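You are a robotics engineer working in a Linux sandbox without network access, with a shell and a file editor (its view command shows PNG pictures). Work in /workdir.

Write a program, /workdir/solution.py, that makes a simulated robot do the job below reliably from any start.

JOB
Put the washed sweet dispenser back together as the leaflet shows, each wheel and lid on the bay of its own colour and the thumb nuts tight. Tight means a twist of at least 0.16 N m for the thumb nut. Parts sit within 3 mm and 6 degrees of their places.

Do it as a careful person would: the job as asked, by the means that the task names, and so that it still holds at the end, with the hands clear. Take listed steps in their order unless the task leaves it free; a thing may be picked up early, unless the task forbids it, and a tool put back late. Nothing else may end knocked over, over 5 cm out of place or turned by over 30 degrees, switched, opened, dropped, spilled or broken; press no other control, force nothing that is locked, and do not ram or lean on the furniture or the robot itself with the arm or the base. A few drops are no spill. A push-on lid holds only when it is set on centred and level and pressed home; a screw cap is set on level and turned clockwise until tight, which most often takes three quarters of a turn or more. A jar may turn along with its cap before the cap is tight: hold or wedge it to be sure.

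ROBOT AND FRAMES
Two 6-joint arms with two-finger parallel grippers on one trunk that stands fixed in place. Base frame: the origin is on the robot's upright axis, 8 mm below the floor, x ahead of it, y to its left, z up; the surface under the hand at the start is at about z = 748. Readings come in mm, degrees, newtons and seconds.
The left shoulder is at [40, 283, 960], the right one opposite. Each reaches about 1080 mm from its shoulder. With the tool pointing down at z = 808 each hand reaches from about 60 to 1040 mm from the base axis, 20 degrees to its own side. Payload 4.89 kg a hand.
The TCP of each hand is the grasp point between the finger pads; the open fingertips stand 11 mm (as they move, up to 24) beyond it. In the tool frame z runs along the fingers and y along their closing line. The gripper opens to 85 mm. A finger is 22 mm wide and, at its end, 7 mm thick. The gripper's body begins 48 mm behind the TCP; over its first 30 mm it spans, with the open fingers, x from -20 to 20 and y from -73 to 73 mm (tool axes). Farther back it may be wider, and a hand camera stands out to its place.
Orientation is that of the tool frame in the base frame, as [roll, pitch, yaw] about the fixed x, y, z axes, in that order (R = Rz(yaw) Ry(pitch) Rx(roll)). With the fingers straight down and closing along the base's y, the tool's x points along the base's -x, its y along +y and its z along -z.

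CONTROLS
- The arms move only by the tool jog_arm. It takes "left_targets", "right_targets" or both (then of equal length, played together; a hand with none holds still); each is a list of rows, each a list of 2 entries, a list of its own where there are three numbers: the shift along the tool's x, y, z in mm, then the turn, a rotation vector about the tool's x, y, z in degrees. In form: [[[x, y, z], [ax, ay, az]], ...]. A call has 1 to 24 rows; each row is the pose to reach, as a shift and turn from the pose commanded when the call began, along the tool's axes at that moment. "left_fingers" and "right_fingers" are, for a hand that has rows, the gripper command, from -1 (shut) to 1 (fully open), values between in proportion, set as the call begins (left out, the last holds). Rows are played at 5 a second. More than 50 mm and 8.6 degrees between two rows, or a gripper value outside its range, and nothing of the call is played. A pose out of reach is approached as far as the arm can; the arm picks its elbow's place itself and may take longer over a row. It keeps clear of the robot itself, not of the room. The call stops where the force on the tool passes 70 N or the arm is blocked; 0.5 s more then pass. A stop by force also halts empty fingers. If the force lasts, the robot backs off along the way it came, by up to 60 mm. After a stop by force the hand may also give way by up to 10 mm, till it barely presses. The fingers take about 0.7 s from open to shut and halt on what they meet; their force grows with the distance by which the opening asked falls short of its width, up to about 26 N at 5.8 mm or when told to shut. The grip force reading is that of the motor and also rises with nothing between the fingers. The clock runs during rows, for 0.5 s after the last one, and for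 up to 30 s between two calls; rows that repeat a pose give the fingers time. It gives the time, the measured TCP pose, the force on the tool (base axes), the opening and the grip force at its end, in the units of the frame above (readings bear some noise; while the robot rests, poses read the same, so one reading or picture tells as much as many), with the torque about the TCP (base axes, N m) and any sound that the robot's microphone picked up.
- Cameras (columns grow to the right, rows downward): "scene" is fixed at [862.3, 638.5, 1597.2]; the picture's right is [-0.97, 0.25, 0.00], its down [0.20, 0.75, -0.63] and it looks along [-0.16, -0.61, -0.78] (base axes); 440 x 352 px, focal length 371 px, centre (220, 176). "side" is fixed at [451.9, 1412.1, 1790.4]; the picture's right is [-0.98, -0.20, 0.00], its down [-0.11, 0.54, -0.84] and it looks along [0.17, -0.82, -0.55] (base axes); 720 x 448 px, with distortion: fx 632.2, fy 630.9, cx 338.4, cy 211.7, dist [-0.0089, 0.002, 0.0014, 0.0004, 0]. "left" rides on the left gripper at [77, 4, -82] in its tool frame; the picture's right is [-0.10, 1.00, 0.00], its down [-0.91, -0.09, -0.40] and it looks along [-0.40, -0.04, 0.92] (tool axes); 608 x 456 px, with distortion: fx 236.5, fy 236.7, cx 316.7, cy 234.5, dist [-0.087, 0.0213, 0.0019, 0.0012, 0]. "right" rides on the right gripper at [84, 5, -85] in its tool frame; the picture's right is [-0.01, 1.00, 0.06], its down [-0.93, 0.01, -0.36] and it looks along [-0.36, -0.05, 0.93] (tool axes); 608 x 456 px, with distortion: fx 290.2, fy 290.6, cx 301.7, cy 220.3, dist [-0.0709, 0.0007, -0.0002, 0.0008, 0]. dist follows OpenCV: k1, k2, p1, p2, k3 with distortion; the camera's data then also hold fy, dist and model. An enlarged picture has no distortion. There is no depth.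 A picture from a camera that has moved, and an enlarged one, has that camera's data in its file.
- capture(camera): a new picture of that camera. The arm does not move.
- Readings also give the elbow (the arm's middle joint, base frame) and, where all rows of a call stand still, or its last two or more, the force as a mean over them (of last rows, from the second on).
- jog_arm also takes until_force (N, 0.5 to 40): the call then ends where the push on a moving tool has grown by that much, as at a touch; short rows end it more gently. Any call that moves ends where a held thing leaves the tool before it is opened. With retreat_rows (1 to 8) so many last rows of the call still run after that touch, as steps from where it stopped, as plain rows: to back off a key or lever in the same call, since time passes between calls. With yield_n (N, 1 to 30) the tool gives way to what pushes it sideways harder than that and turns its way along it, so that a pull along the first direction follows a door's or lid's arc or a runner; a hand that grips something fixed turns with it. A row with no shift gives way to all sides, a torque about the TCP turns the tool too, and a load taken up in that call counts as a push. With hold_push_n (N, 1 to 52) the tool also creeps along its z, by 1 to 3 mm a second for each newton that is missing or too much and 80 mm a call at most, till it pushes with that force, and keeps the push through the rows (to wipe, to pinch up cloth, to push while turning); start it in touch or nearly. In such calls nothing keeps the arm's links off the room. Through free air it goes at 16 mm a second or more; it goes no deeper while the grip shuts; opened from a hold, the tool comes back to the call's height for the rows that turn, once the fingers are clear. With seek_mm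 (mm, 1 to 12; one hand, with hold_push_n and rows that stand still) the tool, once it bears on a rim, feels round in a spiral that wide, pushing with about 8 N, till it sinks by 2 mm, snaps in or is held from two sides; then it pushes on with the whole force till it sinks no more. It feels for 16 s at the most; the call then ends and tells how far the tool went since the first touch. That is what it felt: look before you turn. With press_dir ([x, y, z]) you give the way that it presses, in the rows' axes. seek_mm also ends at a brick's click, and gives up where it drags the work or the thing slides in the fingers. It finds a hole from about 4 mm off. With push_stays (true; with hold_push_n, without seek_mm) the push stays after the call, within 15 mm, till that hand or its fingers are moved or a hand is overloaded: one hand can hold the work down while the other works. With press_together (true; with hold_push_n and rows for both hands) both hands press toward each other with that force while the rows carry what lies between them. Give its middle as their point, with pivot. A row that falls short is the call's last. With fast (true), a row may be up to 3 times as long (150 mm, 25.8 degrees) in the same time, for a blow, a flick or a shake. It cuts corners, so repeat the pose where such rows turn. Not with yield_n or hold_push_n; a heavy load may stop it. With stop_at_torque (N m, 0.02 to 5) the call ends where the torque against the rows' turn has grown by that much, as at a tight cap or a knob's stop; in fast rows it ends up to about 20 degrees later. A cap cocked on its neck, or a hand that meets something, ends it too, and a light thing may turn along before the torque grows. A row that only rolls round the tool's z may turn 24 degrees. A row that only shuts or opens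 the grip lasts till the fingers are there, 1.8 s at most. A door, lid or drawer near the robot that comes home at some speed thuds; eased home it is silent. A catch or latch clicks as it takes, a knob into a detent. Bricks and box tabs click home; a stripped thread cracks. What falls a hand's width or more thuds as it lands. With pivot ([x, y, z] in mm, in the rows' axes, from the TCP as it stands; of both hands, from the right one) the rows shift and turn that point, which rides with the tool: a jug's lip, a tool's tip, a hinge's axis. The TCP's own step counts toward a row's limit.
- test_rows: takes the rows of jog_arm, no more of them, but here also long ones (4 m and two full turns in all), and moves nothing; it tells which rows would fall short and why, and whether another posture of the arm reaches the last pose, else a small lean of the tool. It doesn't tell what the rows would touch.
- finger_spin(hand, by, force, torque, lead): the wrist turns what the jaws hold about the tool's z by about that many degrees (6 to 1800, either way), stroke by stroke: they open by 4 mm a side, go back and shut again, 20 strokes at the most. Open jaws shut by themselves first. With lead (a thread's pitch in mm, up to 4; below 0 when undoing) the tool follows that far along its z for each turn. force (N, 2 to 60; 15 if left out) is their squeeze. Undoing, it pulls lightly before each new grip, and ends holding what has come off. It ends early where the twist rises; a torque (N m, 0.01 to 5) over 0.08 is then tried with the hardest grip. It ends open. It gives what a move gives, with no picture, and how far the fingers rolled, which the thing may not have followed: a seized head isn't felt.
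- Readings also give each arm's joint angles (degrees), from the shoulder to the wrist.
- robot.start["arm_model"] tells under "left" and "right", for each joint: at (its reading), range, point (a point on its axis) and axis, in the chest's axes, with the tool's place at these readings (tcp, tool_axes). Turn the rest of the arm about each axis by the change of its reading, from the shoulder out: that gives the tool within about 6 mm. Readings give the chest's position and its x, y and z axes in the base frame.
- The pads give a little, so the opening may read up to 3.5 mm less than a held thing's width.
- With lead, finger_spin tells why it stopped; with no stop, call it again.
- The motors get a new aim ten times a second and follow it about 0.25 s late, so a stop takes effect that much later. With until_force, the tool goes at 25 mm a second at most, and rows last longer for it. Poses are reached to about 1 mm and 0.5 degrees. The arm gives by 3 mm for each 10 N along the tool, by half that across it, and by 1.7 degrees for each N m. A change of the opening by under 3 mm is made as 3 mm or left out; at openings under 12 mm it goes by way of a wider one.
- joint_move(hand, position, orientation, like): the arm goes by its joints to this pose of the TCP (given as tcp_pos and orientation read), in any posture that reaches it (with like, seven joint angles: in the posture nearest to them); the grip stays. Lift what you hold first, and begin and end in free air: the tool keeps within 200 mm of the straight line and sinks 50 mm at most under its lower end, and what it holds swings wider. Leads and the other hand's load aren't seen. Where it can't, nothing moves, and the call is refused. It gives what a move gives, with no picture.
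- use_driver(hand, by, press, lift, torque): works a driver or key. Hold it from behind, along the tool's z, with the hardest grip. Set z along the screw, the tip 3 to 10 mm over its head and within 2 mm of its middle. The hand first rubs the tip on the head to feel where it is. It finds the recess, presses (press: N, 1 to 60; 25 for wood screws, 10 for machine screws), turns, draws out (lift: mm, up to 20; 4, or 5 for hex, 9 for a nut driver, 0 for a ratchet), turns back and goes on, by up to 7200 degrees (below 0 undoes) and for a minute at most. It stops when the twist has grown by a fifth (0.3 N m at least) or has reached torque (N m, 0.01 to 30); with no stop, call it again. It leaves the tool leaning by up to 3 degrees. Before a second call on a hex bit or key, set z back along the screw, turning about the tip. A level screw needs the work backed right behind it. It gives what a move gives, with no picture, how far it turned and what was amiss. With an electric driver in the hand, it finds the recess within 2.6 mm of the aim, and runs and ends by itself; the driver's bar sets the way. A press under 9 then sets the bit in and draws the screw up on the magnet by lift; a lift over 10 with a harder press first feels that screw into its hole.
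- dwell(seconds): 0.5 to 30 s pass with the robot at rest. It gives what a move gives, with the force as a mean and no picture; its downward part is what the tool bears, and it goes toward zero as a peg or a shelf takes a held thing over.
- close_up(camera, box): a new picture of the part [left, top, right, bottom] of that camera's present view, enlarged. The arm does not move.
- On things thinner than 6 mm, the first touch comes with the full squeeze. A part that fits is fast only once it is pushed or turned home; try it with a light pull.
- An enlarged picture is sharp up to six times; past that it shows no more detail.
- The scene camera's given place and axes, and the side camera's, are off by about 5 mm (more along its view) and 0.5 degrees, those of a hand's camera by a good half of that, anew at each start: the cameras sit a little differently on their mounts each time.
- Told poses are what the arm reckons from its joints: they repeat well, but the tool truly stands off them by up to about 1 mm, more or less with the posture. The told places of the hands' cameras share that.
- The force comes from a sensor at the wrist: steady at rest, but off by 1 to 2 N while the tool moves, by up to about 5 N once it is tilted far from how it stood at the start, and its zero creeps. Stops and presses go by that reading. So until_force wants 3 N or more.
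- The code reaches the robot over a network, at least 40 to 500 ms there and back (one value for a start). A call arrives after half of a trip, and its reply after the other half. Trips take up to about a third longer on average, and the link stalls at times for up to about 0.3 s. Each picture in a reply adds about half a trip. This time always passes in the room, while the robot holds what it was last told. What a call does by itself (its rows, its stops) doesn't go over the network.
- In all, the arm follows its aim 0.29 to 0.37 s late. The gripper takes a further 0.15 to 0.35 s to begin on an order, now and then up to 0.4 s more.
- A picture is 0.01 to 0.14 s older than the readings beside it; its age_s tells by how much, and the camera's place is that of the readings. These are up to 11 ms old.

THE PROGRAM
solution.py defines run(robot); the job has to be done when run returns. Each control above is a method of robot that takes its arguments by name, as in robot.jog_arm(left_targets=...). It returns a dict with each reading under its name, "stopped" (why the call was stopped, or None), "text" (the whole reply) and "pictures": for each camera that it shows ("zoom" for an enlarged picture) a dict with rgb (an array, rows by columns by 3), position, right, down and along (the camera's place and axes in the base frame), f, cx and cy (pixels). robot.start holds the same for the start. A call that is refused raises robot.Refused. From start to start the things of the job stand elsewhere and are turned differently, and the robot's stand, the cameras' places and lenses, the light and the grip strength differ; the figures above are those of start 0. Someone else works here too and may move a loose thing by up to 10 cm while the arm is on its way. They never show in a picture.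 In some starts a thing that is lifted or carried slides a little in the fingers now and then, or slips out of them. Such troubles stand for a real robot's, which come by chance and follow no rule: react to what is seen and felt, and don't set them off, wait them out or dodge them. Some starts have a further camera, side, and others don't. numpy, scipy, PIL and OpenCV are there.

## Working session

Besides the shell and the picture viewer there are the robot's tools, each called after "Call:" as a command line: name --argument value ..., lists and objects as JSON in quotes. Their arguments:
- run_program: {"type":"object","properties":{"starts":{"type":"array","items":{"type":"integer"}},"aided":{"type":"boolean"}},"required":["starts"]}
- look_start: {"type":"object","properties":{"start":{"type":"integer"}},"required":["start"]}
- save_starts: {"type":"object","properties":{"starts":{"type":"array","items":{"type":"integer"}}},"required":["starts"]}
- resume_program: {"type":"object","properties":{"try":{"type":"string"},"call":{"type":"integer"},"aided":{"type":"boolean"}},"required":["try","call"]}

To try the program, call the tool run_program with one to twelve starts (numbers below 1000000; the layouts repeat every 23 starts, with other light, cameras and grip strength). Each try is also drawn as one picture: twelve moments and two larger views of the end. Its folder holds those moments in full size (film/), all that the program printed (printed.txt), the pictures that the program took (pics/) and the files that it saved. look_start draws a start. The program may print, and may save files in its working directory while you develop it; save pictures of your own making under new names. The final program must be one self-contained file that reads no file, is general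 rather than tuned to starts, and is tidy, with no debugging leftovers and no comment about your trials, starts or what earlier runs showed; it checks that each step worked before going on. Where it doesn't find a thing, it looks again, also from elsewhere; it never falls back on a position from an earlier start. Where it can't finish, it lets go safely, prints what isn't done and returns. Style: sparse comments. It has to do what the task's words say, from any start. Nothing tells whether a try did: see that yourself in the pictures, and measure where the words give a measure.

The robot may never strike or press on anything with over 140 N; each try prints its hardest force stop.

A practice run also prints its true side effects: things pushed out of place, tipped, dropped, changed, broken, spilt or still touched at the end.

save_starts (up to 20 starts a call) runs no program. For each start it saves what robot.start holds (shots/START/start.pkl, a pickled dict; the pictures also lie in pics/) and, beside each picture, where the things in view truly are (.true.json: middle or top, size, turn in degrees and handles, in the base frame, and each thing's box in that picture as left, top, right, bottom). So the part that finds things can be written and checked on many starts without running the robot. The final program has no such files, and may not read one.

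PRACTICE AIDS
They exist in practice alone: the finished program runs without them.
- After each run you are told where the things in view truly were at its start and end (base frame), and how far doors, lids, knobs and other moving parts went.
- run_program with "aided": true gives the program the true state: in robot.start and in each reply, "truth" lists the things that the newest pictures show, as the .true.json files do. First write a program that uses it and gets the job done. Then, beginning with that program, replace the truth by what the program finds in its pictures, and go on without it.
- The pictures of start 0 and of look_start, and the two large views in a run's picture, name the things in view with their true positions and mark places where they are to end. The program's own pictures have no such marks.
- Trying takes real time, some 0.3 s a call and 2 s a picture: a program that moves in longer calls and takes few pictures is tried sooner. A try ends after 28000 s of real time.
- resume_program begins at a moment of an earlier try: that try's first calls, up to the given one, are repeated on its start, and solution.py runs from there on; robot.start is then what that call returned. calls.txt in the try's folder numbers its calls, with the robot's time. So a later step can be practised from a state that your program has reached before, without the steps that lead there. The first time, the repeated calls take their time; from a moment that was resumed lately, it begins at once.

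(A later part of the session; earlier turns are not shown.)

```bash
cd /workdir && ls && wc -l src/*.py && cat build.sh && ls runs | tail -30
```

```text
__pycache__
build.sh
pics
runs
shots
solution.py
src
start0
tmp
  137 src/a_geometry.py
  224 src/b_views.py
  205 src/c_space.py
  124 src/d_arm.py
  107 src/e_fit.py
  182 src/f_parts.py
  191 src/g_bench.py
  120 src/h_plan.py
  121 src/i_work.py
   33 src/y_run.py
 1444 total
#!/bin/bash
# usage: build.sh [tail.py]
cd /workdir
if [ -n "$1" ]; then cat $(ls src/[a-y]_*.py) "$1" > solution.py; else cat src/[a-z]_*.py > solution.py; fi
python3 -m py_compile solution.py && wc -l solution.py
003_start0
004_start0
006_start2
007_start2
008_start0
008_start1
008_start10
008_start11
008_start13
008_start17
008_start2
008_start3
008_start4
008_start5
008_start7
008_start9
009_start3
009_start7
010_start3
011_start7
012_start3
013_start10
013_start3
013_start7
014_start10
014_start11
014_start13
014_start2
014_start3
014_start7
```

```bash
cd /workdir && cat src/a_geometry.py src/b_views.py
```

```text
"""Reassembles the sweet dispenser: cups, spouts, wheels, hoppers, lids, thumb nuts.

Lengths are in mm and angles in degrees. A tool pose is (x, y, z, heading, tilt): heading is
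the direction of the camera's side, and tilt leans the fingers that way about their closing line.
"""
import heapq
from dataclasses import dataclass, replace
from functools import cached_property, lru_cache
from itertools import combinations, permutations

import cv2
import numpy as np
from scipy.ndimage import map_coordinates
from scipy.optimize import least_squares, minimize
from scipy.spatial.transform import Rotation

UP = np.array([0.0, 0.0, 1.0])
COLOURS = ("red", "yellow", "green")
STEPS = ("cup", "spout", "wheel", "hopper", "lid", "nut")

# The dispenser at scale 1. Its frame starts on the table under the middle ring: x to the back, y to the left.
PITCH = 90.2
PLATE_TOP, RING_TOP, RING_RADIUS = 8.9, 15.3, 26.9
BLOCK_FRONT, BLOCK_BACK, BLOCK_TOP, BLOCK_END = 39.3, 114.5, 88.1, 135.7
RAIL_FRONT, RAIL_TOP, RAIL_SIDE = 30.7, 80.2, 21.7
ROD_X, ROD_RADIUS, ROD_TOP = 76.6, 4.1, 228.5

MAT_HALF = np.array([300.0, 360.0])
LEAFLET_HALF_WIDTH, LEAFLET_SLANT, LEAFLET_LEAN = 200.0, 283.0, 25.0
USUAL_TABLE_Z = 745.0
HAND_PICTURE = (608, 456)


@dataclass(frozen=True)
class Kind:
    radius: float
    height: float
    width: float  # between the pads
    pad_low: float  # the pads' lowest point, above the part's foot
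    seat: tuple  # x, z and yaw of its foot on the dispenser
    mouth: float  # z at which its foot meets the ring, block or rod
    proof: float  # the edge support from which it counts as seen


KINDS = {
    "cup": Kind(23.9, 36.0, 47.4, 19.0, (0.0, PLATE_TOP, 0), RING_TOP, 0.48),
    "spout": Kind(27.0, 33.8, 22.4, 7.0, (14.3, 52.8, 0), BLOCK_TOP, 0.55),
    "wheel": Kind(31.2, 19.1, 61.4, 2.5, (ROD_X, 88.7, 30), ROD_TOP, 0.67),
    "hopper": Kind(30.2, 90.3, 60.4, 65.0, (ROD_X, 107.8, 0), ROD_TOP, 0.35),
    "lid": Kind(30.7, 24.3, 61.4, 7.5, (ROD_X, 190.9, 0), ROD_TOP, 0.73),
    "nut": Kind(16.0, 17.1, 30.8, 2.5, (ROD_X, 215.3, 0), ROD_TOP, 0.72),
}


class Trouble(Exception):
    """A step did not go as planned."""


def wrap(angle, period=360.0):
    return (angle + period / 2) % period - period / 2


def unit(v):
    return v / np.maximum(np.linalg.norm(v, axis=-1, keepdims=True), 1e-9)


def level(heading):
    a = np.radians(heading)
    return np.stack([np.cos(a), np.sin(a), np.zeros_like(a)], -1)


def heading_of(v):
    return np.degrees(np.arctan2(v[..., 1], v[..., 0]))


def turned(yaw):
    ahead = level(np.asarray(yaw, float))
    return np.stack([ahead, np.cross(UP, ahead), np.broadcast_to(UP, ahead.shape)], -1)


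def grid(*axes):
    return np.stack(np.meshgrid(*axes, indexing="ij"), -1).reshape(-1, len(axes)).astype(float)


def tool_axes(pose):
    side, tilt = level(pose[..., 3]), np.radians(pose[..., 4:5])
    x = side * np.cos(tilt) + UP * np.sin(tilt)
    z = side * np.sin(tilt) - UP * np.cos(tilt)
    return np.stack([x, np.cross(z, x), z], -1)


def raised(pose, by):
    return pose + np.array([0, 0, by, 0, 0])


@dataclass
class Frame:
    origin: np.ndarray
    yaw: float
    scale: float = 1.0

    def at(self, local):
        return self.origin + self.scale * np.asarray(local, float) @ turned(self.yaw).T

    def local(self, point):
        return (point - self.origin) @ turned(self.yaw) / self.scale


@dataclass(eq=False)
class Part:
    kind: str
    foot: np.ndarray
    yaw: float = 0.0
    colour: str = None
    score: float = 0.0
    bay: int = None
    lie: Rotation = Rotation.identity()  # how it is tipped, before the yaw

    @property
    def axes(self):
        return turned(self.yaw) @ self.lie.as_matrix()

    def middle(self, scale):
        return self.foot + KINDS[self.kind].height * scale / 2 * self.axes[:, 2]

    def moved(self, change, scale):
        """The part after a shift and a turn (a rotation vector) about its middle."""
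        axes = Rotation.from_rotvec(change[3:], degrees=True).as_matrix() @ self.axes
        yaw = self.yaw + change[5]
        part = replace(self, yaw=yaw, lie=Rotation.from_matrix(turned(yaw).T @ axes))
        return replace(part, foot=self.foot + change[:3] + self.middle(scale) - part.middle(scale))


def bay_y(bay):
    return PITCH * (1 - bay)


# ---------------------------------------------------------------- pictures

class View:
    """A picture with its camera. slip is the camera's shift and turn against its told place."""

    def __init__(self, picture, slip=np.zeros(6), hidden=None):
        self.picture, self.hidden = picture, hidden
        self.rgb, self.grains = picture.get("rgb"), {}
        told = np.stack([picture[k] for k in ("right", "down", "along")], 1).astype(float)
        self.origin = np.asarray(picture["position"], float) + told @ slip[:3]
        self.axes = told @ Rotation.from_rotvec(slip[3:], degrees=True).as_matrix()

    @cached_property
    def smooth(self):
        return cv2.GaussianBlur(self.rgb.astype(np.float32), (0, 0), 0.7)

    def grain(self, blur):
        """At each pixel a vector at twice the edge's angle, of a length near 1 on any sharp edge."""
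        blur = round(2 * blur) / 2
        if blur not in self.grains and blur:
            self.grains[blur] = cv2.GaussianBlur(self.grain(0), (0, 0), blur)
        elif blur not in self.grains:
            du, dv = cv2.Sobel(self.smooth, -1, 1, 0), cv2.Sobel(self.smooth, -1, 0, 1)
            power = (du * du + dv * dv).sum(-1)
            shading = sum(cv2.GaussianBlur(slope, (0, 0), 2.5) ** 2 for slope in (du, dv)).sum(-1)
            weight = np.clip(2.2 - 2.8 * shading / (power + 1), 0, 1) / (power + 4 * np.median(power) + 100)
            self.grains[blur] = np.stack([du * du - dv * dv, 2 * du * dv], -1).sum(2) * weight[..., None]
        return self.grains[blur]

    def project(self, points):
        p = self.picture
        local = (points - self.origin) @ self.axes
        depth = np.maximum(local[..., 2], 0.4 * np.linalg.norm(local, axis=-1) + 1e-6)
        x, y = local[..., 0] / depth, local[..., 1] / depth
        if p.get("dist") is not None:
            k1, k2, p1, p2, k3 = p["dist"]
            r2 = x * x + y * y
            gain = 1 + r2 * (k1 + r2 * (k2 + r2 * k3))
            x, y = (x * gain + 2 * p1 * x * y + p2 * (r2 + 2 * x * x),
                    y * gain + 2 * p2 * x * y + p1 * (r2 + 2 * y * y))
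        return np.stack([p["f"] * x + p["cx"], p.get("fy", p["f"]) * y + p["cy"]], -1)

    def shows(self, uv, margin=1):
        rows, cols = self.rgb.shape[:2]
        u, v = uv[..., 0], uv[..., 1]
        seen = (u >= margin) & (v >= margin) & (u < cols - 1 - margin) & (v < rows - 1 - margin)
        if self.hidden is not None:
            seen &= self.hidden[v.astype(int).clip(0, rows - 1), u.astype(int).clip(0, cols - 1)] == 0
        return seen

    def sample(self, points):
        """Colours at a 2-D array of points, and where they are in view."""
        uv = self.project(points).astype(np.float32)
        rgb = cv2.remap(self.rgb, uv[..., 0], uv[..., 1], cv2.INTER_LINEAR, borderMode=cv2.BORDER_REPLICATE)
        return rgb.astype(np.float32), self.shows(uv)

    def hide(self, corners):
        """Marks what a convex body covers."""
        if ((corners - self.origin) @ self.axes[:, 2] > 0).all():
            cv2.fillConvexPoly(self.hidden, cv2.convexHull(self.project(corners).round().astype(np.int32)), 1)

    def pixel_size(self, point):
        return np.linalg.norm(point - self.origin) / self.picture["f"]


def floor_points(frame, xs, ys, z=0.0):
    return frame.at(grid(xs, ys, [z])).reshape(len(xs), len(ys), 3)


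def colourness(rgb):
    """How red, yellow and green each pixel is, from 0 to 1."""
    r, g, b = np.moveaxis(rgb, -1, 0)
    total = r + g + b + 50
    maps = (r - np.maximum(1.4 * g, b), np.minimum(r, 1.25 * g) - b - 2 * np.maximum(g - r, 0),
            1.5 * (g - np.maximum(r, b)))
    return [np.clip(5 * m / total, 0, 1) for m in maps]


def band(reach, step, inner, outer):
    axis = np.arange(-round(reach / step), round(reach / step) + 1) * step
    r = np.hypot(*np.meshgrid(axis, axis))
    mask = ((r >= inner) & (r < outer)).astype(np.float32)
    return mask / mask.sum()


def peaks(score, reach, floor):
    crest = cv2.dilate(score, np.ones((2 * reach + 1, 2 * reach + 1), np.uint8))
    found = np.argwhere((score >= crest) & (score > floor))
    return sorted(map(tuple, found), key=lambda ij: -score[ij])


# ---------------------------------------------------------------- the room

def find_rings(view, table_z):
    """The best row of three coloured rings: its score, the dispenser's frame, the bays' colours."""
    xs, ys = np.arange(250, 1150, 2.0), np.arange(-850, 850, 2.0)
    rgb, seen = view.sample(floor_points(Frame(table_z * UP, 0.0), xs, ys, RING_TOP))
    kernel = band(40, 2, 19, 27) - 1.5 * band(40, 2, 0, 14) - band(40, 2, 31, 36)
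    maps = [np.pad(np.sqrt(cv2.dilate(cv2.filter2D(m * seen, -1, kernel), None).clip(0)), 60)
            for m in colourness(rgb)]
    yaw, pitch = grid(np.arange(0, 360, 1.0), np.arange(76, 100, 1.5)).T
    di, dj = np.round(level(yaw + 90)[:, :2].T * pitch / 2).astype(int)
    best = (0.0, None, None)
    for middle in range(3):
        left, right = (middle + 2) % 3, (middle + 1) % 3
        for i, j in peaks(maps[middle], 4, 0.2)[:40]:
            score = maps[middle][i, j] * maps[left][i + di, j + dj] * maps[right][i - di, j - dj]
            k = np.argmax(score - 1e-4 * abs(pitch - 87))
            if score[k] <= best[0]:
                continue
            frame = Frame(np.array([xs[i - 60], ys[j - 60], table_z]), yaw[k], pitch[k] / PITCH)
            best = (score[k], frame, [COLOURS[c] for c in (left, middle, right)])
    return best


def blueness(rgb):
    return (rgb[..., 2] - rgb[..., 0]) / (rgb.sum(-1) + 60)


def face_front(views, base, colours):
    """Turns the frame round unless the bare mat lies before the rings and the block behind them."""
    lead = 0.0
    for view in views:
        sides = [view.sample(floor_points(base, side * np.arange(50, 105, 5.0), np.arange(-120, 121, 5.0)))
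                 for side in (-1, 1)]
        if all(seen.mean() > 0.6 for _, seen in sides):
            front, back = (np.percentile(blueness(rgb)[seen], 70) for rgb, seen in sides)
            lead += front - back
    if lead < 0:
        return replace(base, yaw=base.yaw + 180), colours[::-1]
    return base, colours


def best_placing(score, xs, ys, stencil, yaws, window):
    """Slides and turns stencil(x, y) over a map; gives the best x, y and yaw."""
    step = xs[1] - xs[0]
    axis = np.arange(-round(480 / step), round(480 / step) + 1) * step
    offsets = grid(axis, axis, [0]).reshape(len(axis), len(axis), 3)
    allowed = window(*np.meshgrid(xs, ys, indexing="ij"))
    best = (-np.inf,)
    for yaw in yaws:
        local = offsets @ turned(yaw)
        kernel = stencil(local[..., 0], local[..., 1]).astype(np.float32)
        fit = cv2.filter2D(score, -1, kernel / abs(kernel).sum(), borderType=cv2.BORDER_CONSTANT)
        i, j = np.unravel_index(np.argmax(np.where(allowed, fit, -np.inf)), fit.shape)
        best = max(best, (fit[i, j], xs[i], ys[j], yaw))
    return best[1:]


def find_mat(views, base):
    frame = replace(base, scale=1.0)
    xs, ys = np.arange(-450, 700, 6.0), np.arange(-620, 620, 6.0)
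    points = floor_points(frame, xs, ys)
    near = np.linalg.norm(points - frame.at([60, 0, 0]), axis=-1) < 260
    votes, count = np.zeros(near.shape, np.float32), np.zeros(near.shape, np.float32)
    for view in views:
        rgb, seen = view.sample(points)
        blue = blueness(rgb)
        if (seen & near).sum() > 400:
            full = np.percentile(blue[seen & near], 70)
            votes += seen * (np.clip(blue / max(full, 0.04), 0.4, 0.8) - 0.6) * 5
            count += seen

    def border(x, y):
        out = np.maximum(abs(x) - MAT_HALF[0], abs(y) - MAT_HALF[1])
        return -np.sign(out) * (abs(out) < 40)

    x, y, yaw = best_placing(votes / np.maximum(count, 1), xs, ys, border, np.arange(-40, 40.1, 1.0),
                             lambda x, y: np.hypot(x - 110, y) < 170)
    return Frame(frame.at([x, y, 0]), base.yaw + yaw)


def find_leaflet(views, mat):
    """The middle of the leaflet's foot, where the mat ends and white paper begins."""
    xs, ys = np.arange(-20, 380, 3.0), np.arange(-380, 380, 3.0)
    points = floor_points(mat, xs, ys)
    votes, count = np.zeros(points.shape[:2], np.float32), np.zeros(points.shape[:2], np.float32)
    for view in views:
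        rgb, seen = view.sample(points)
        if mat.local(view.origin)[0] < 330 and seen.mean() > 0.1:
            red = rgb[..., 0]
            votes += seen * np.clip(red / max(np.percentile(red[seen], 97), 110), 0.45, 0.8)
            count += seen

    def foot(x, y):
        return np.sign(x) * (abs(x) < 15) * (abs(y) < LEAFLET_HALF_WIDTH)

    score = np.where(count > 0, votes / np.maximum(count, 1) - 0.55, 0).astype(np.float32)
    x, y, yaw = best_placing(score, xs, ys, foot, np.arange(-24, 24.1, 1.0), lambda x, y: (x > 70) & (x < 300) & (abs(y) < 160))
    leaflet = Frame(mat.at([x, y, 0]), mat.yaw + yaw)

    across, lean = np.arange(-400, 400, 4.0), np.radians(LEAFLET_LEAN)
    slant, side = np.meshgrid(np.arange(10, LEAFLET_SLANT - 20, 6.0), across, indexing="ij")
    board = leaflet.at(np.stack([slant * np.sin(lean), side, slant * np.cos(lean)], -1))
    rise = np.zeros(len(across))
    for view in views:
        rgb, seen = view.sample(board)
        if leaflet.local(view.origin) @ [-np.cos(lean), 0, np.sin(lean)] > 120 and seen.mean() > 0.1:
            paper = rgb[..., 0] / max(np.percentile(rgb[..., 0][seen], 95), 110)
            rise[3:-3] += ((paper[:, 6:] - paper[:, :-6]).clip(-0.3, 0.3) * (seen[:, 6:] & seen[:, :-6])).mean(0)
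    widths = (across[None] - across[:, None]) / (2 * LEAFLET_HALF_WIDTH)
    fit = np.where((widths > 0.9) & (widths < 1.3), rise[:, None] - rise[None], -np.inf)
    right, left = np.unravel_index(np.argmax(fit), fit.shape)
    return Frame(leaflet.at([0, (across[left] + across[right]) / 2, 0]), leaflet.yaw, widths[right, left])


def find_clutter(views, mat, parts):
    """Boxes in the mat's frame round what stands on the next table, and round what no view showed of it."""
    xs, ys = np.arange(-298, 300, 4.0), np.arange(MAT_HALF[1] + 10, 600, 4.0)
    points = floor_points(mat, xs, ys)
    bare = np.zeros(points.shape[:2], bool)
    for view in views:
        rgb, seen = view.sample(points)
        if seen.mean() > 0.05:
            ratio = (rgb + 10) / (np.median(rgb[seen], 0) + 10)
            bare |= seen & (ratio.min(-1) > 0.85 * ratio.max(-1)) & (ratio.min(-1) > 0.5)
    for part in parts:
        bare |= np.linalg.norm(points - part.foot, axis=-1) < KINDS[part.kind].radius + 8
    taken = cv2.morphologyEx(np.uint8(~bare), cv2.MORPH_OPEN, np.ones((3, 3), np.uint8), borderValue=0)
    taken[:, -1] = 1
    return [((strip[0] - 6, ys[np.argmax(cells.any(0))] - 12, 0), (strip[-1] + 6, 1500, 70))
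            for strip, cells in zip(np.split(xs, 25), np.split(taken, 25))]
```

```bash
cd /workdir && cat src/c_space.py src/d_arm.py
```

```text
# ---------------------------------------------------------------- arm and room models

UPPER_ARM, FOREARM, WRIST_OFFSET, WRIST_LINK, TOOL_LENGTH = 425.0, 392.0, 134.0, 100.0, 242.0
PAD_SLACK = 5.0  # the pads may come this much nearer to things than the rest of the hand
TIGHT, ROOMY, FAR = 6.0, 14.0, 40.0


def fingertip(width):
    """How far the pads reach beyond the TCP."""
    return float(np.interp(width, [0, 20, 30, 47, 60, 73, 85], [24.5, 24.6, 24.2, 22.3, 19.7, 16.0, 11.0]))


def beads(start, end, radius, count, xs=(0.0,)):
    line = np.linspace(start, end, count)
    return np.concatenate([np.c_[line + [x, 0, 0], np.full(count, radius)] for x in xs])


class ArmModel:
    """Kinematics of one arm, and its shape as spheres (x, y, z, radius)."""

    def __init__(self, side, shoulder, camera_middle):
        self.sign = 1.0 if side == "right" else -1.0
        self.shoulder = shoulder
        ring = np.c_[28 * level(np.arange(0, 360, 30.0))[:, :2], np.full(12, -105.0), np.full(12, 11.0)]
        self.body = np.concatenate([
            ring, beads([0, 0, -138], [0, 0, -262], 42, 6),
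            beads([0, -16, -58], [0, 16, -58], 10, 4, (-10, 10)), beads([0, -31, -82], [0, 31, -82], 12, 5, (-9, 9)),
            beads([-51, -9, -88], [-51, 9, -88], 7, 3), beads([-46, 0, -98], [-46, 0, -112], 16, 2),
            beads([45, 0, -121], [65, 0, -112], 10, 3), beads(camera_middle - [0, 9, 0], camera_middle + [0, 9, 0], 19, 3)])

    @staticmethod
    def fingers(width, opening, slack=PAD_SLACK):
        """Spheres in the tool frame for fingers that move between width and opening."""
        tip, half = fingertip(width), opening / 2
        knuckle = fingertip(opening) - 50
        finger = np.concatenate([
            beads([0, half + 3.5, tip - 3.5], [0, half + 3.5, tip - 34], 3.5 - slack, 5, (-7.5, 0, 7.5)),
            beads([0, half + 7, tip - 13], [0, half + 7, tip - 44], 7 - slack, 5),
            beads([0, half + 20, knuckle], [0, 52 + opening / 7, knuckle - 48], 9, 6, (-6, 6)),
            beads([0, half + 8, knuckle + 3], [0, 14, -80], 7, 5, (-12, 12))])
        return np.concatenate([finger, finger * [1, -1, 1, 1]])

    def hand(self, width, opening):
        return np.concatenate([self.body, self.fingers(width, opening)])

    def solve(self, poses):
        """For each pose: whether it is reachable, the swing, elbow and roll angles, the links' spheres."""
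        axes = tool_axes(poses)
        x, z = axes[..., 0], axes[..., 2]
        wrist = poses[:, :3] - TOOL_LENGTH * z - self.shoulder
        span = np.hypot(wrist[:, 0], wrist[:, 1])
        swing = heading_of(wrist) - self.sign * np.degrees(np.arcsin(np.minimum(WRIST_OFFSET / span, 1)))
        out = level(swing)
        inward = self.sign * np.cross(UP, out)
        link = unit(self.sign * np.cross(z, inward))
        knuckle = wrist - WRIST_LINK * link
        far, high = (knuckle * out).sum(1), knuckle[:, 2]
        cosine = (far ** 2 + high ** 2 - UPPER_ARM ** 2 - FOREARM ** 2) / (2 * UPPER_ARM * FOREARM)
        bend = np.arccos(cosine.clip(-1, 1))
        lift = np.arctan2(far, high) - np.arctan2(FOREARM * np.sin(bend), UPPER_ARM + FOREARM * np.cos(bend))
        roll = np.degrees(np.arctan2((np.cross(x, link) * z).sum(1), -(link * x).sum(1)))
        elbow = UPPER_ARM * (out * np.sin(lift)[:, None] + UP * np.cos(lift)[:, None])
        bend, lift = np.degrees(bend), np.degrees(lift)
        ok = ((bend > 9) & (bend < 145) & (abs(roll) < 171) & (lift > -32) & (abs(swing) < 100) & (far > 150)
              & (abs((z * inward).sum(1)) < 0.9))
        near = knuckle - WRIST_OFFSET * inward
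        segments = [(138 * inward + 0.3 * elbow, 138 * inward + elbow, 62, 7), (elbow + 80 * inward, elbow + 20 * inward, 62, 2),
                    (elbow + 20 * inward, near + 15 * inward, 57, 14), (near - 10 * inward, knuckle, 55, 6),
                    (knuckle - 15 * link, wrist, 52, 5)]
        spheres = [np.c_[a + (b - a) * t + self.shoulder, np.full(len(poses), radius)]
                   for a, b, radius, count in segments for t in np.linspace(0, 1, count)]
        return ok, swing, bend, roll, np.stack(spheres, 1)

    def unwound(self, pose):
        """The pose with the heading that the wrist reaches without passing its stop."""
        swing = self.solve(pose[None])[1][0]
        return np.r_[pose[:3], swing + (pose[3] - swing) % 360, pose[4]]

    @staticmethod
    def placed(poses, spheres):
        centres = poses[:, None, :3] + spheres[:, :3] @ tool_axes(poses).transpose(0, 2, 1)
        return np.concatenate([centres, np.broadcast_to(spheres[:, 3:], centres.shape[:2] + (1,))], -1)


class Obstacles:
    """A floor, shapes given by their distance functions, and the other arm's spheres."""

    def __init__(self, floor):
        self.floor, self.shapes, self.balls = floor, [], None

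    def post(self, top, radius):
        def distance(points):
            x, y, z = np.moveaxis(points - np.float32(top), -1, 0)
            return np.sqrt(np.maximum(np.sqrt(x * x + y * y) - float(radius), 0) ** 2 + np.maximum(z, 0) ** 2)

        self.shapes.append(distance)

    def box(self, frame, low, high, lie=Rotation.identity()):
        axes = np.float32(turned(frame.yaw) @ lie.as_matrix())
        low, high = frame.scale * np.array(low), frame.scale * np.array(high)
        middle, half = np.float32(frame.origin + axes @ (low + high) / 2), np.float32((high - low) / 2)

        def distance(points):
            out = np.maximum(abs((points - middle) @ axes) - half, 0)
            return np.sqrt(np.einsum("...i,...i", out, out))

        self.shapes.append(distance)

    def gaps(self, spheres):
        """Clearance of each set of spheres (rows) from each obstacle (columns), up to FAR."""
        spheres = spheres.astype(np.float32)
        centres, radii = spheres[..., :3], spheres[..., 3]
        middles = centres.mean(1)
        bounds = (np.linalg.norm(centres - middles[:, None], axis=-1) + radii).max(1)
        gaps = np.full((len(spheres), len(self.shapes) + 2), FAR)
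        gaps[:, 0] = (centres[..., 2] - self.floor - radii).min(1)
        for column, distance in enumerate(self.shapes, 2):
            near = distance(middles) < bounds + FAR
            if near.any():
                away = distance(centres[near])
                gaps[near, column] = (away - radii[near] - 9 * (away == 0)).min(1)
        big = spheres[:, spheres[0, :, 3] > 15]
        if self.balls is not None and big.size:
            apart = np.linalg.norm(big[:, :, None, :3] - self.balls[:, :3].astype(np.float32), axis=-1)
            gaps[:, 1] = (apart - big[:, :, None, 3] - self.balls[:, 3]).min((1, 2))
        return gaps


def survey_poses(model, obstacles, poses, hand):
    """Reachability and clearances of poses; those out of reach get a negative clearance."""
    ok, _, bend, roll, links = model.solve(poses)
    gaps = np.full((len(poses), 1), -99.0)
    if ok.any():
        held = model.placed(poses[ok], hand)
        found = np.minimum(obstacles.gaps(links[ok]), obstacles.gaps(held))
        big = held[:, (hand[:, 3] > 15) & (hand[:, 2] > -150)]
        own = np.linalg.norm(big[:, :, None, :3] - links[ok][:, None, :23, :3], axis=-1)
        found = np.c_[found, (own - big[:, :, None, 3] - links[ok][:, None, :23, 3]).min((1, 2))]
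        gaps = np.full((len(poses), found.shape[1]), -99.0)
        gaps[ok] = found
    return gaps, bend, roll


def pose_costs(model, obstacles, poses, hand, rise=0.0, least=TIGHT):
    """How awkward each pose is, with a straight rise above it; inf where it can't be taken."""
    cost = np.zeros(len(poses))
    for height in {0.0, rise}:
        alive = np.isfinite(cost)
        if alive.any():
            gaps, bend, roll = survey_poses(model, obstacles, raised(poses[alive], height), hand)
            more = ((np.maximum(least + 12 - gaps, 0) ** 2).sum(1) / 40 + np.maximum(32 - bend, 0) ** 2 / 90
                    + np.maximum(abs(roll) - 150, 0) / 20)
            cost[alive] += np.where(gaps.min(1) >= least, more, np.inf)
    return cost


def pose_gap(a, b):
    """Roughly how far the hand's parts travel between two poses."""
    d = a - b
    return np.linalg.norm(d[..., :3], axis=-1) + 2.5 * np.hypot(d[..., 3], d[..., 4])


def find_path(model, obstacles, start, goal, hand, rng, mat=None):
    """Poses and clearances along a free way from start to goal, over the mat where one is given."""
    start, goal = model.unwound(start), model.unwound(goal)
    ends = survey_poses(model, obstacles, np.array([start, goal]), hand)[0].min(1)

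    def leg(a, b):
        poses = np.linspace(a, b, int(pose_gap(a, b) / 8) + 2)
        gaps = survey_poses(model, obstacles, poses, hand)[0].min(1)
        needed = np.minimum(ROOMY, np.minimum(ends[0] + 0.12 * pose_gap(poses, start), ends[1] + 0.12 * pose_gap(poses, goal)))
        return (poses, gaps) if (gaps >= needed - 1).all() else None

    nodes, legs = [start, goal], {}
    for end in (start, goal):
        home = np.r_[unit(model.shoulder[:2] - end[:2]), 0, 0, 0]
        nodes += [raised(end, up) + back * home for up, back in ((50, 0), (120, 0), (220, 0), (70, 50), (160, 90), (260, 160))]
    for attempt in range(8):
        if attempt:
            share = rng.choice([0.0, 1.0, 0.5, rng.random()], (40, 1))
            spread = np.array([50, 50, 0, 25, 0 if abs(start[4] - goal[4]) < 3 else 10]) * (0.6 + 0.4 * attempt)
            fresh = start + share * (goal - start) + spread * rng.normal(size=(40, 5))
            fresh[:, 2] = rng.uniform(min(start[2], goal[2]), max(start[2], goal[2], obstacles.floor + 380) + 30, 40)
            nodes += [model.unwound(p) for p in fresh[survey_poses(model, obstacles, fresh, hand)[0].min(1) > ROOMY]]
        lengths = pose_gap(np.array(nodes)[:, None], np.array(nodes)[None]) + 15
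        if mat is not None and attempt < 4:
            lengths[:, 2:][:, (abs(mat.local(np.array(nodes)[2:, :3])[:, :2]) > MAT_HALF - 40).any(1)] = np.inf
        queue, done = [(0.0, 0.0, 0, (0,))], set()
        while queue:
            _, so_far, node, way = heapq.heappop(queue)
            if node in done:
                continue
            if node and way[-2:] not in legs:
                legs[way[-2:]] = leg(nodes[way[-2]], nodes[node])
            if node and legs[way[-2:]] is None:
                continue
            if node == 1:
                return [legs[pair] for pair in zip(way, way[1:])]
            done.add(node)
            for other in set(np.flatnonzero(np.isfinite(lengths[node]))) - done:
                total = so_far + lengths[node, other]
                heapq.heappush(queue, (total + lengths[other, 1], total, other, way + (other,)))
    raise Trouble("no free way for the arm")


# ---------------------------------------------------------------- moving an arm

class Arm:
    def __init__(self, robot, side):
        self.robot, self.side = robot, side
        self.read(robot.start)
        picture = robot.start["pictures"][side]
        self.lens = {key: value for key, value in picture.items() if key != "rgb"}
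        self.mount = {key: self.axes.T @ picture[key] for key in ("right", "down", "along")}
        self.eye = self.axes.T @ (picture["position"] - self.position)
        shoulder = robot.start["chest position"] + np.array(robot.start["arm_model"][side]["point"][0])
        self.model = ArmModel(side, shoulder, self.eye - 13.5 * self.mount["along"])
        self.slip, self.base, self.grasp = np.zeros(6), None, None

    def read(self, reply):
        self.position, angles, self.force, self.torque, self.width = (
            np.array(reply[f"{self.side}_{name}"], float)[()]
            for name in ("tcp_pos", "orientation", "contact_force", "wrist_torque", "width"))
        self.axes = Rotation.from_euler("xyz", angles, degrees=True).as_matrix()
        tilt = np.degrees(np.arctan2(self.axes[2, 0], -self.axes[2, 2]))
        self.pose = np.r_[self.position, heading_of(self.axes[:, 1]) + 90, tilt]
        self.stopped, self.text = reply.get("stopped"), reply.get("text", "")

    def hold(self, part):
        """Notes where the part sits in the tool frame."""
        self.grasp = replace(part, foot=(part.foot - self.position) @ self.axes, yaw=0.0,
                             lie=Rotation.from_matrix(self.axes.T @ part.axes))

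    def held(self):
        axes = self.axes @ self.grasp.axes
        yaw = heading_of(axes[:, 0])
        return replace(self.grasp, foot=self.position + self.axes @ self.grasp.foot, yaw=yaw,
                       lie=Rotation.from_matrix(turned(yaw).T @ axes))

    def shape(self):
        hand = self.model.hand(self.width, self.width)
        if self.grasp is None:
            return hand
        load = outline_points(self.grasp, self.base.scale)
        return np.concatenate([hand, np.c_[load, np.zeros(len(load))]])

    def spheres(self):
        pose = self.pose[None]
        return np.concatenate([self.model.solve(pose)[4][0], self.model.placed(pose, self.shape())[0]])

    def play(self, poses, opening=None, **options):
        """Runs through the poses; true if nothing stopped the arm."""
        if opening is not None:
            options[f"{self.side}_fingers"] = float(np.clip(opening / 42.5 - 1, -1, 1))
        for first in range(0, len(poses), 24):
            batch = np.array(poses[first:first + 24])
            shifts = (batch[:, :3] - self.position) @ self.axes
            turns = Rotation.from_matrix(self.axes.T @ tool_axes(batch)).as_rotvec(degrees=True)
            options[f"{self.side}_targets"] = np.stack([shifts, turns], 1).round(3).tolist()
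            self.read(self.robot.jog_arm(**options))
            if self.stopped:
                return False
        return True

    def line(self, *goals, step=20.0, rest=0, **options):
        rows = [np.r_[self.position, goals[0][3] + wrap(self.pose[3] - goals[0][3]), self.pose[4]]]
        for goal in goals:
            way = goal - rows[-1]
            count = int(max(np.linalg.norm(way[:3]) / step, np.hypot(*way[3:]) / min(7.0, step / 3))) + 1
            rows.extend(np.linspace(rows[-1], goal, count + 1)[1:])
        return self.play(rows[1:] + rows[-1:] * rest, **options)

    def settle(self, goal, within=0.3):
        for _ in range(3):
            if np.linalg.norm(self.position - goal[:3]) > within or np.hypot(*wrap(self.pose[3:] - goal[3:])) > within:
                self.line(goal, step=10.0, rest=2)

    def follow(self, legs, opening=None):
        """Travels a planned way, slowly at its corners and near things."""
        rows = []
        for poses, gaps in legs:
            length = max(np.linalg.norm((poses[-1] - poses[0])[:3]), 6 * np.hypot(*(poses[-1] - poses[0])[3:]), 1.0)
            done = 0.0
            while done < length:
                ahead = gaps[int(done / length * (len(gaps) - 1)):][:6]
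                done += min(32.0, 10 + max(ahead.min(), 0), 20 + 0.6 * done, 14 + 0.5 * (length - done))
                rows.append(poses[0] + (poses[-1] - poses[0]) * min(done / length, 1))
            rows.append(poses[-1])
        if not self.play(rows + rows[-1:], opening):
            raise Trouble(f"the {self.side} arm was stopped: {self.stopped}")

    def fingers(self, opening):
        self.play([self.pose] * 4, opening)
        for _ in range(4):
            before = self.width
            if abs(before - opening) < 2:
                break
            self.play([self.pose])
            if abs(self.width - before) < 0.5:
                break

    def view(self):
        """What the hand's camera would see from here."""
        axes = {key: self.axes @ axis for key, axis in self.mount.items()}
        return View(dict(self.lens, position=self.position + self.axes @ self.eye, **axes), self.slip)

    def zoom(self, point, radius):
        """An enlarged picture of the ball round a point."""
        view = self.view()
        half = self.lens["f"] * radius / ((point - view.origin) @ view.axes[:, 2])
        size = np.minimum(np.array([4 / 3, 1]) * max(half, 38), np.array(HAND_PICTURE) / 2)
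        middle = np.clip(view.project(point), size, HAND_PICTURE - size)
        box = np.r_[middle - size, middle + size].round().astype(int).tolist()
        view = View(self.robot.close_up(camera=self.side, box=box)["pictures"]["zoom"], self.slip)
        view.hidden = np.zeros(view.rgb.shape[:2], np.uint8)
        for *centre, size in self.model.placed(self.pose[None], self.model.fingers(self.width, self.width, 0))[0]:
            pixel = view.project(np.array(centre)).round().astype(int).tolist()
            cv2.circle(view.hidden, pixel, int(1.2 * (size + 1) / view.pixel_size(centre)), 1, -1)
        return view

    def aimed(self, point, distance, stances):
        """Poses at the given headings and tilts from which the camera sees the point past the fingers."""
        poses = np.c_[np.zeros((len(stances), 3)), stances]
        sight = unit(self.mount["along"] - 0.16 * self.mount["down"])
        axes = tool_axes(poses)
        poses[:, :3] = point - axes @ (self.eye + distance * sight)
        return poses, axes @ sight
```

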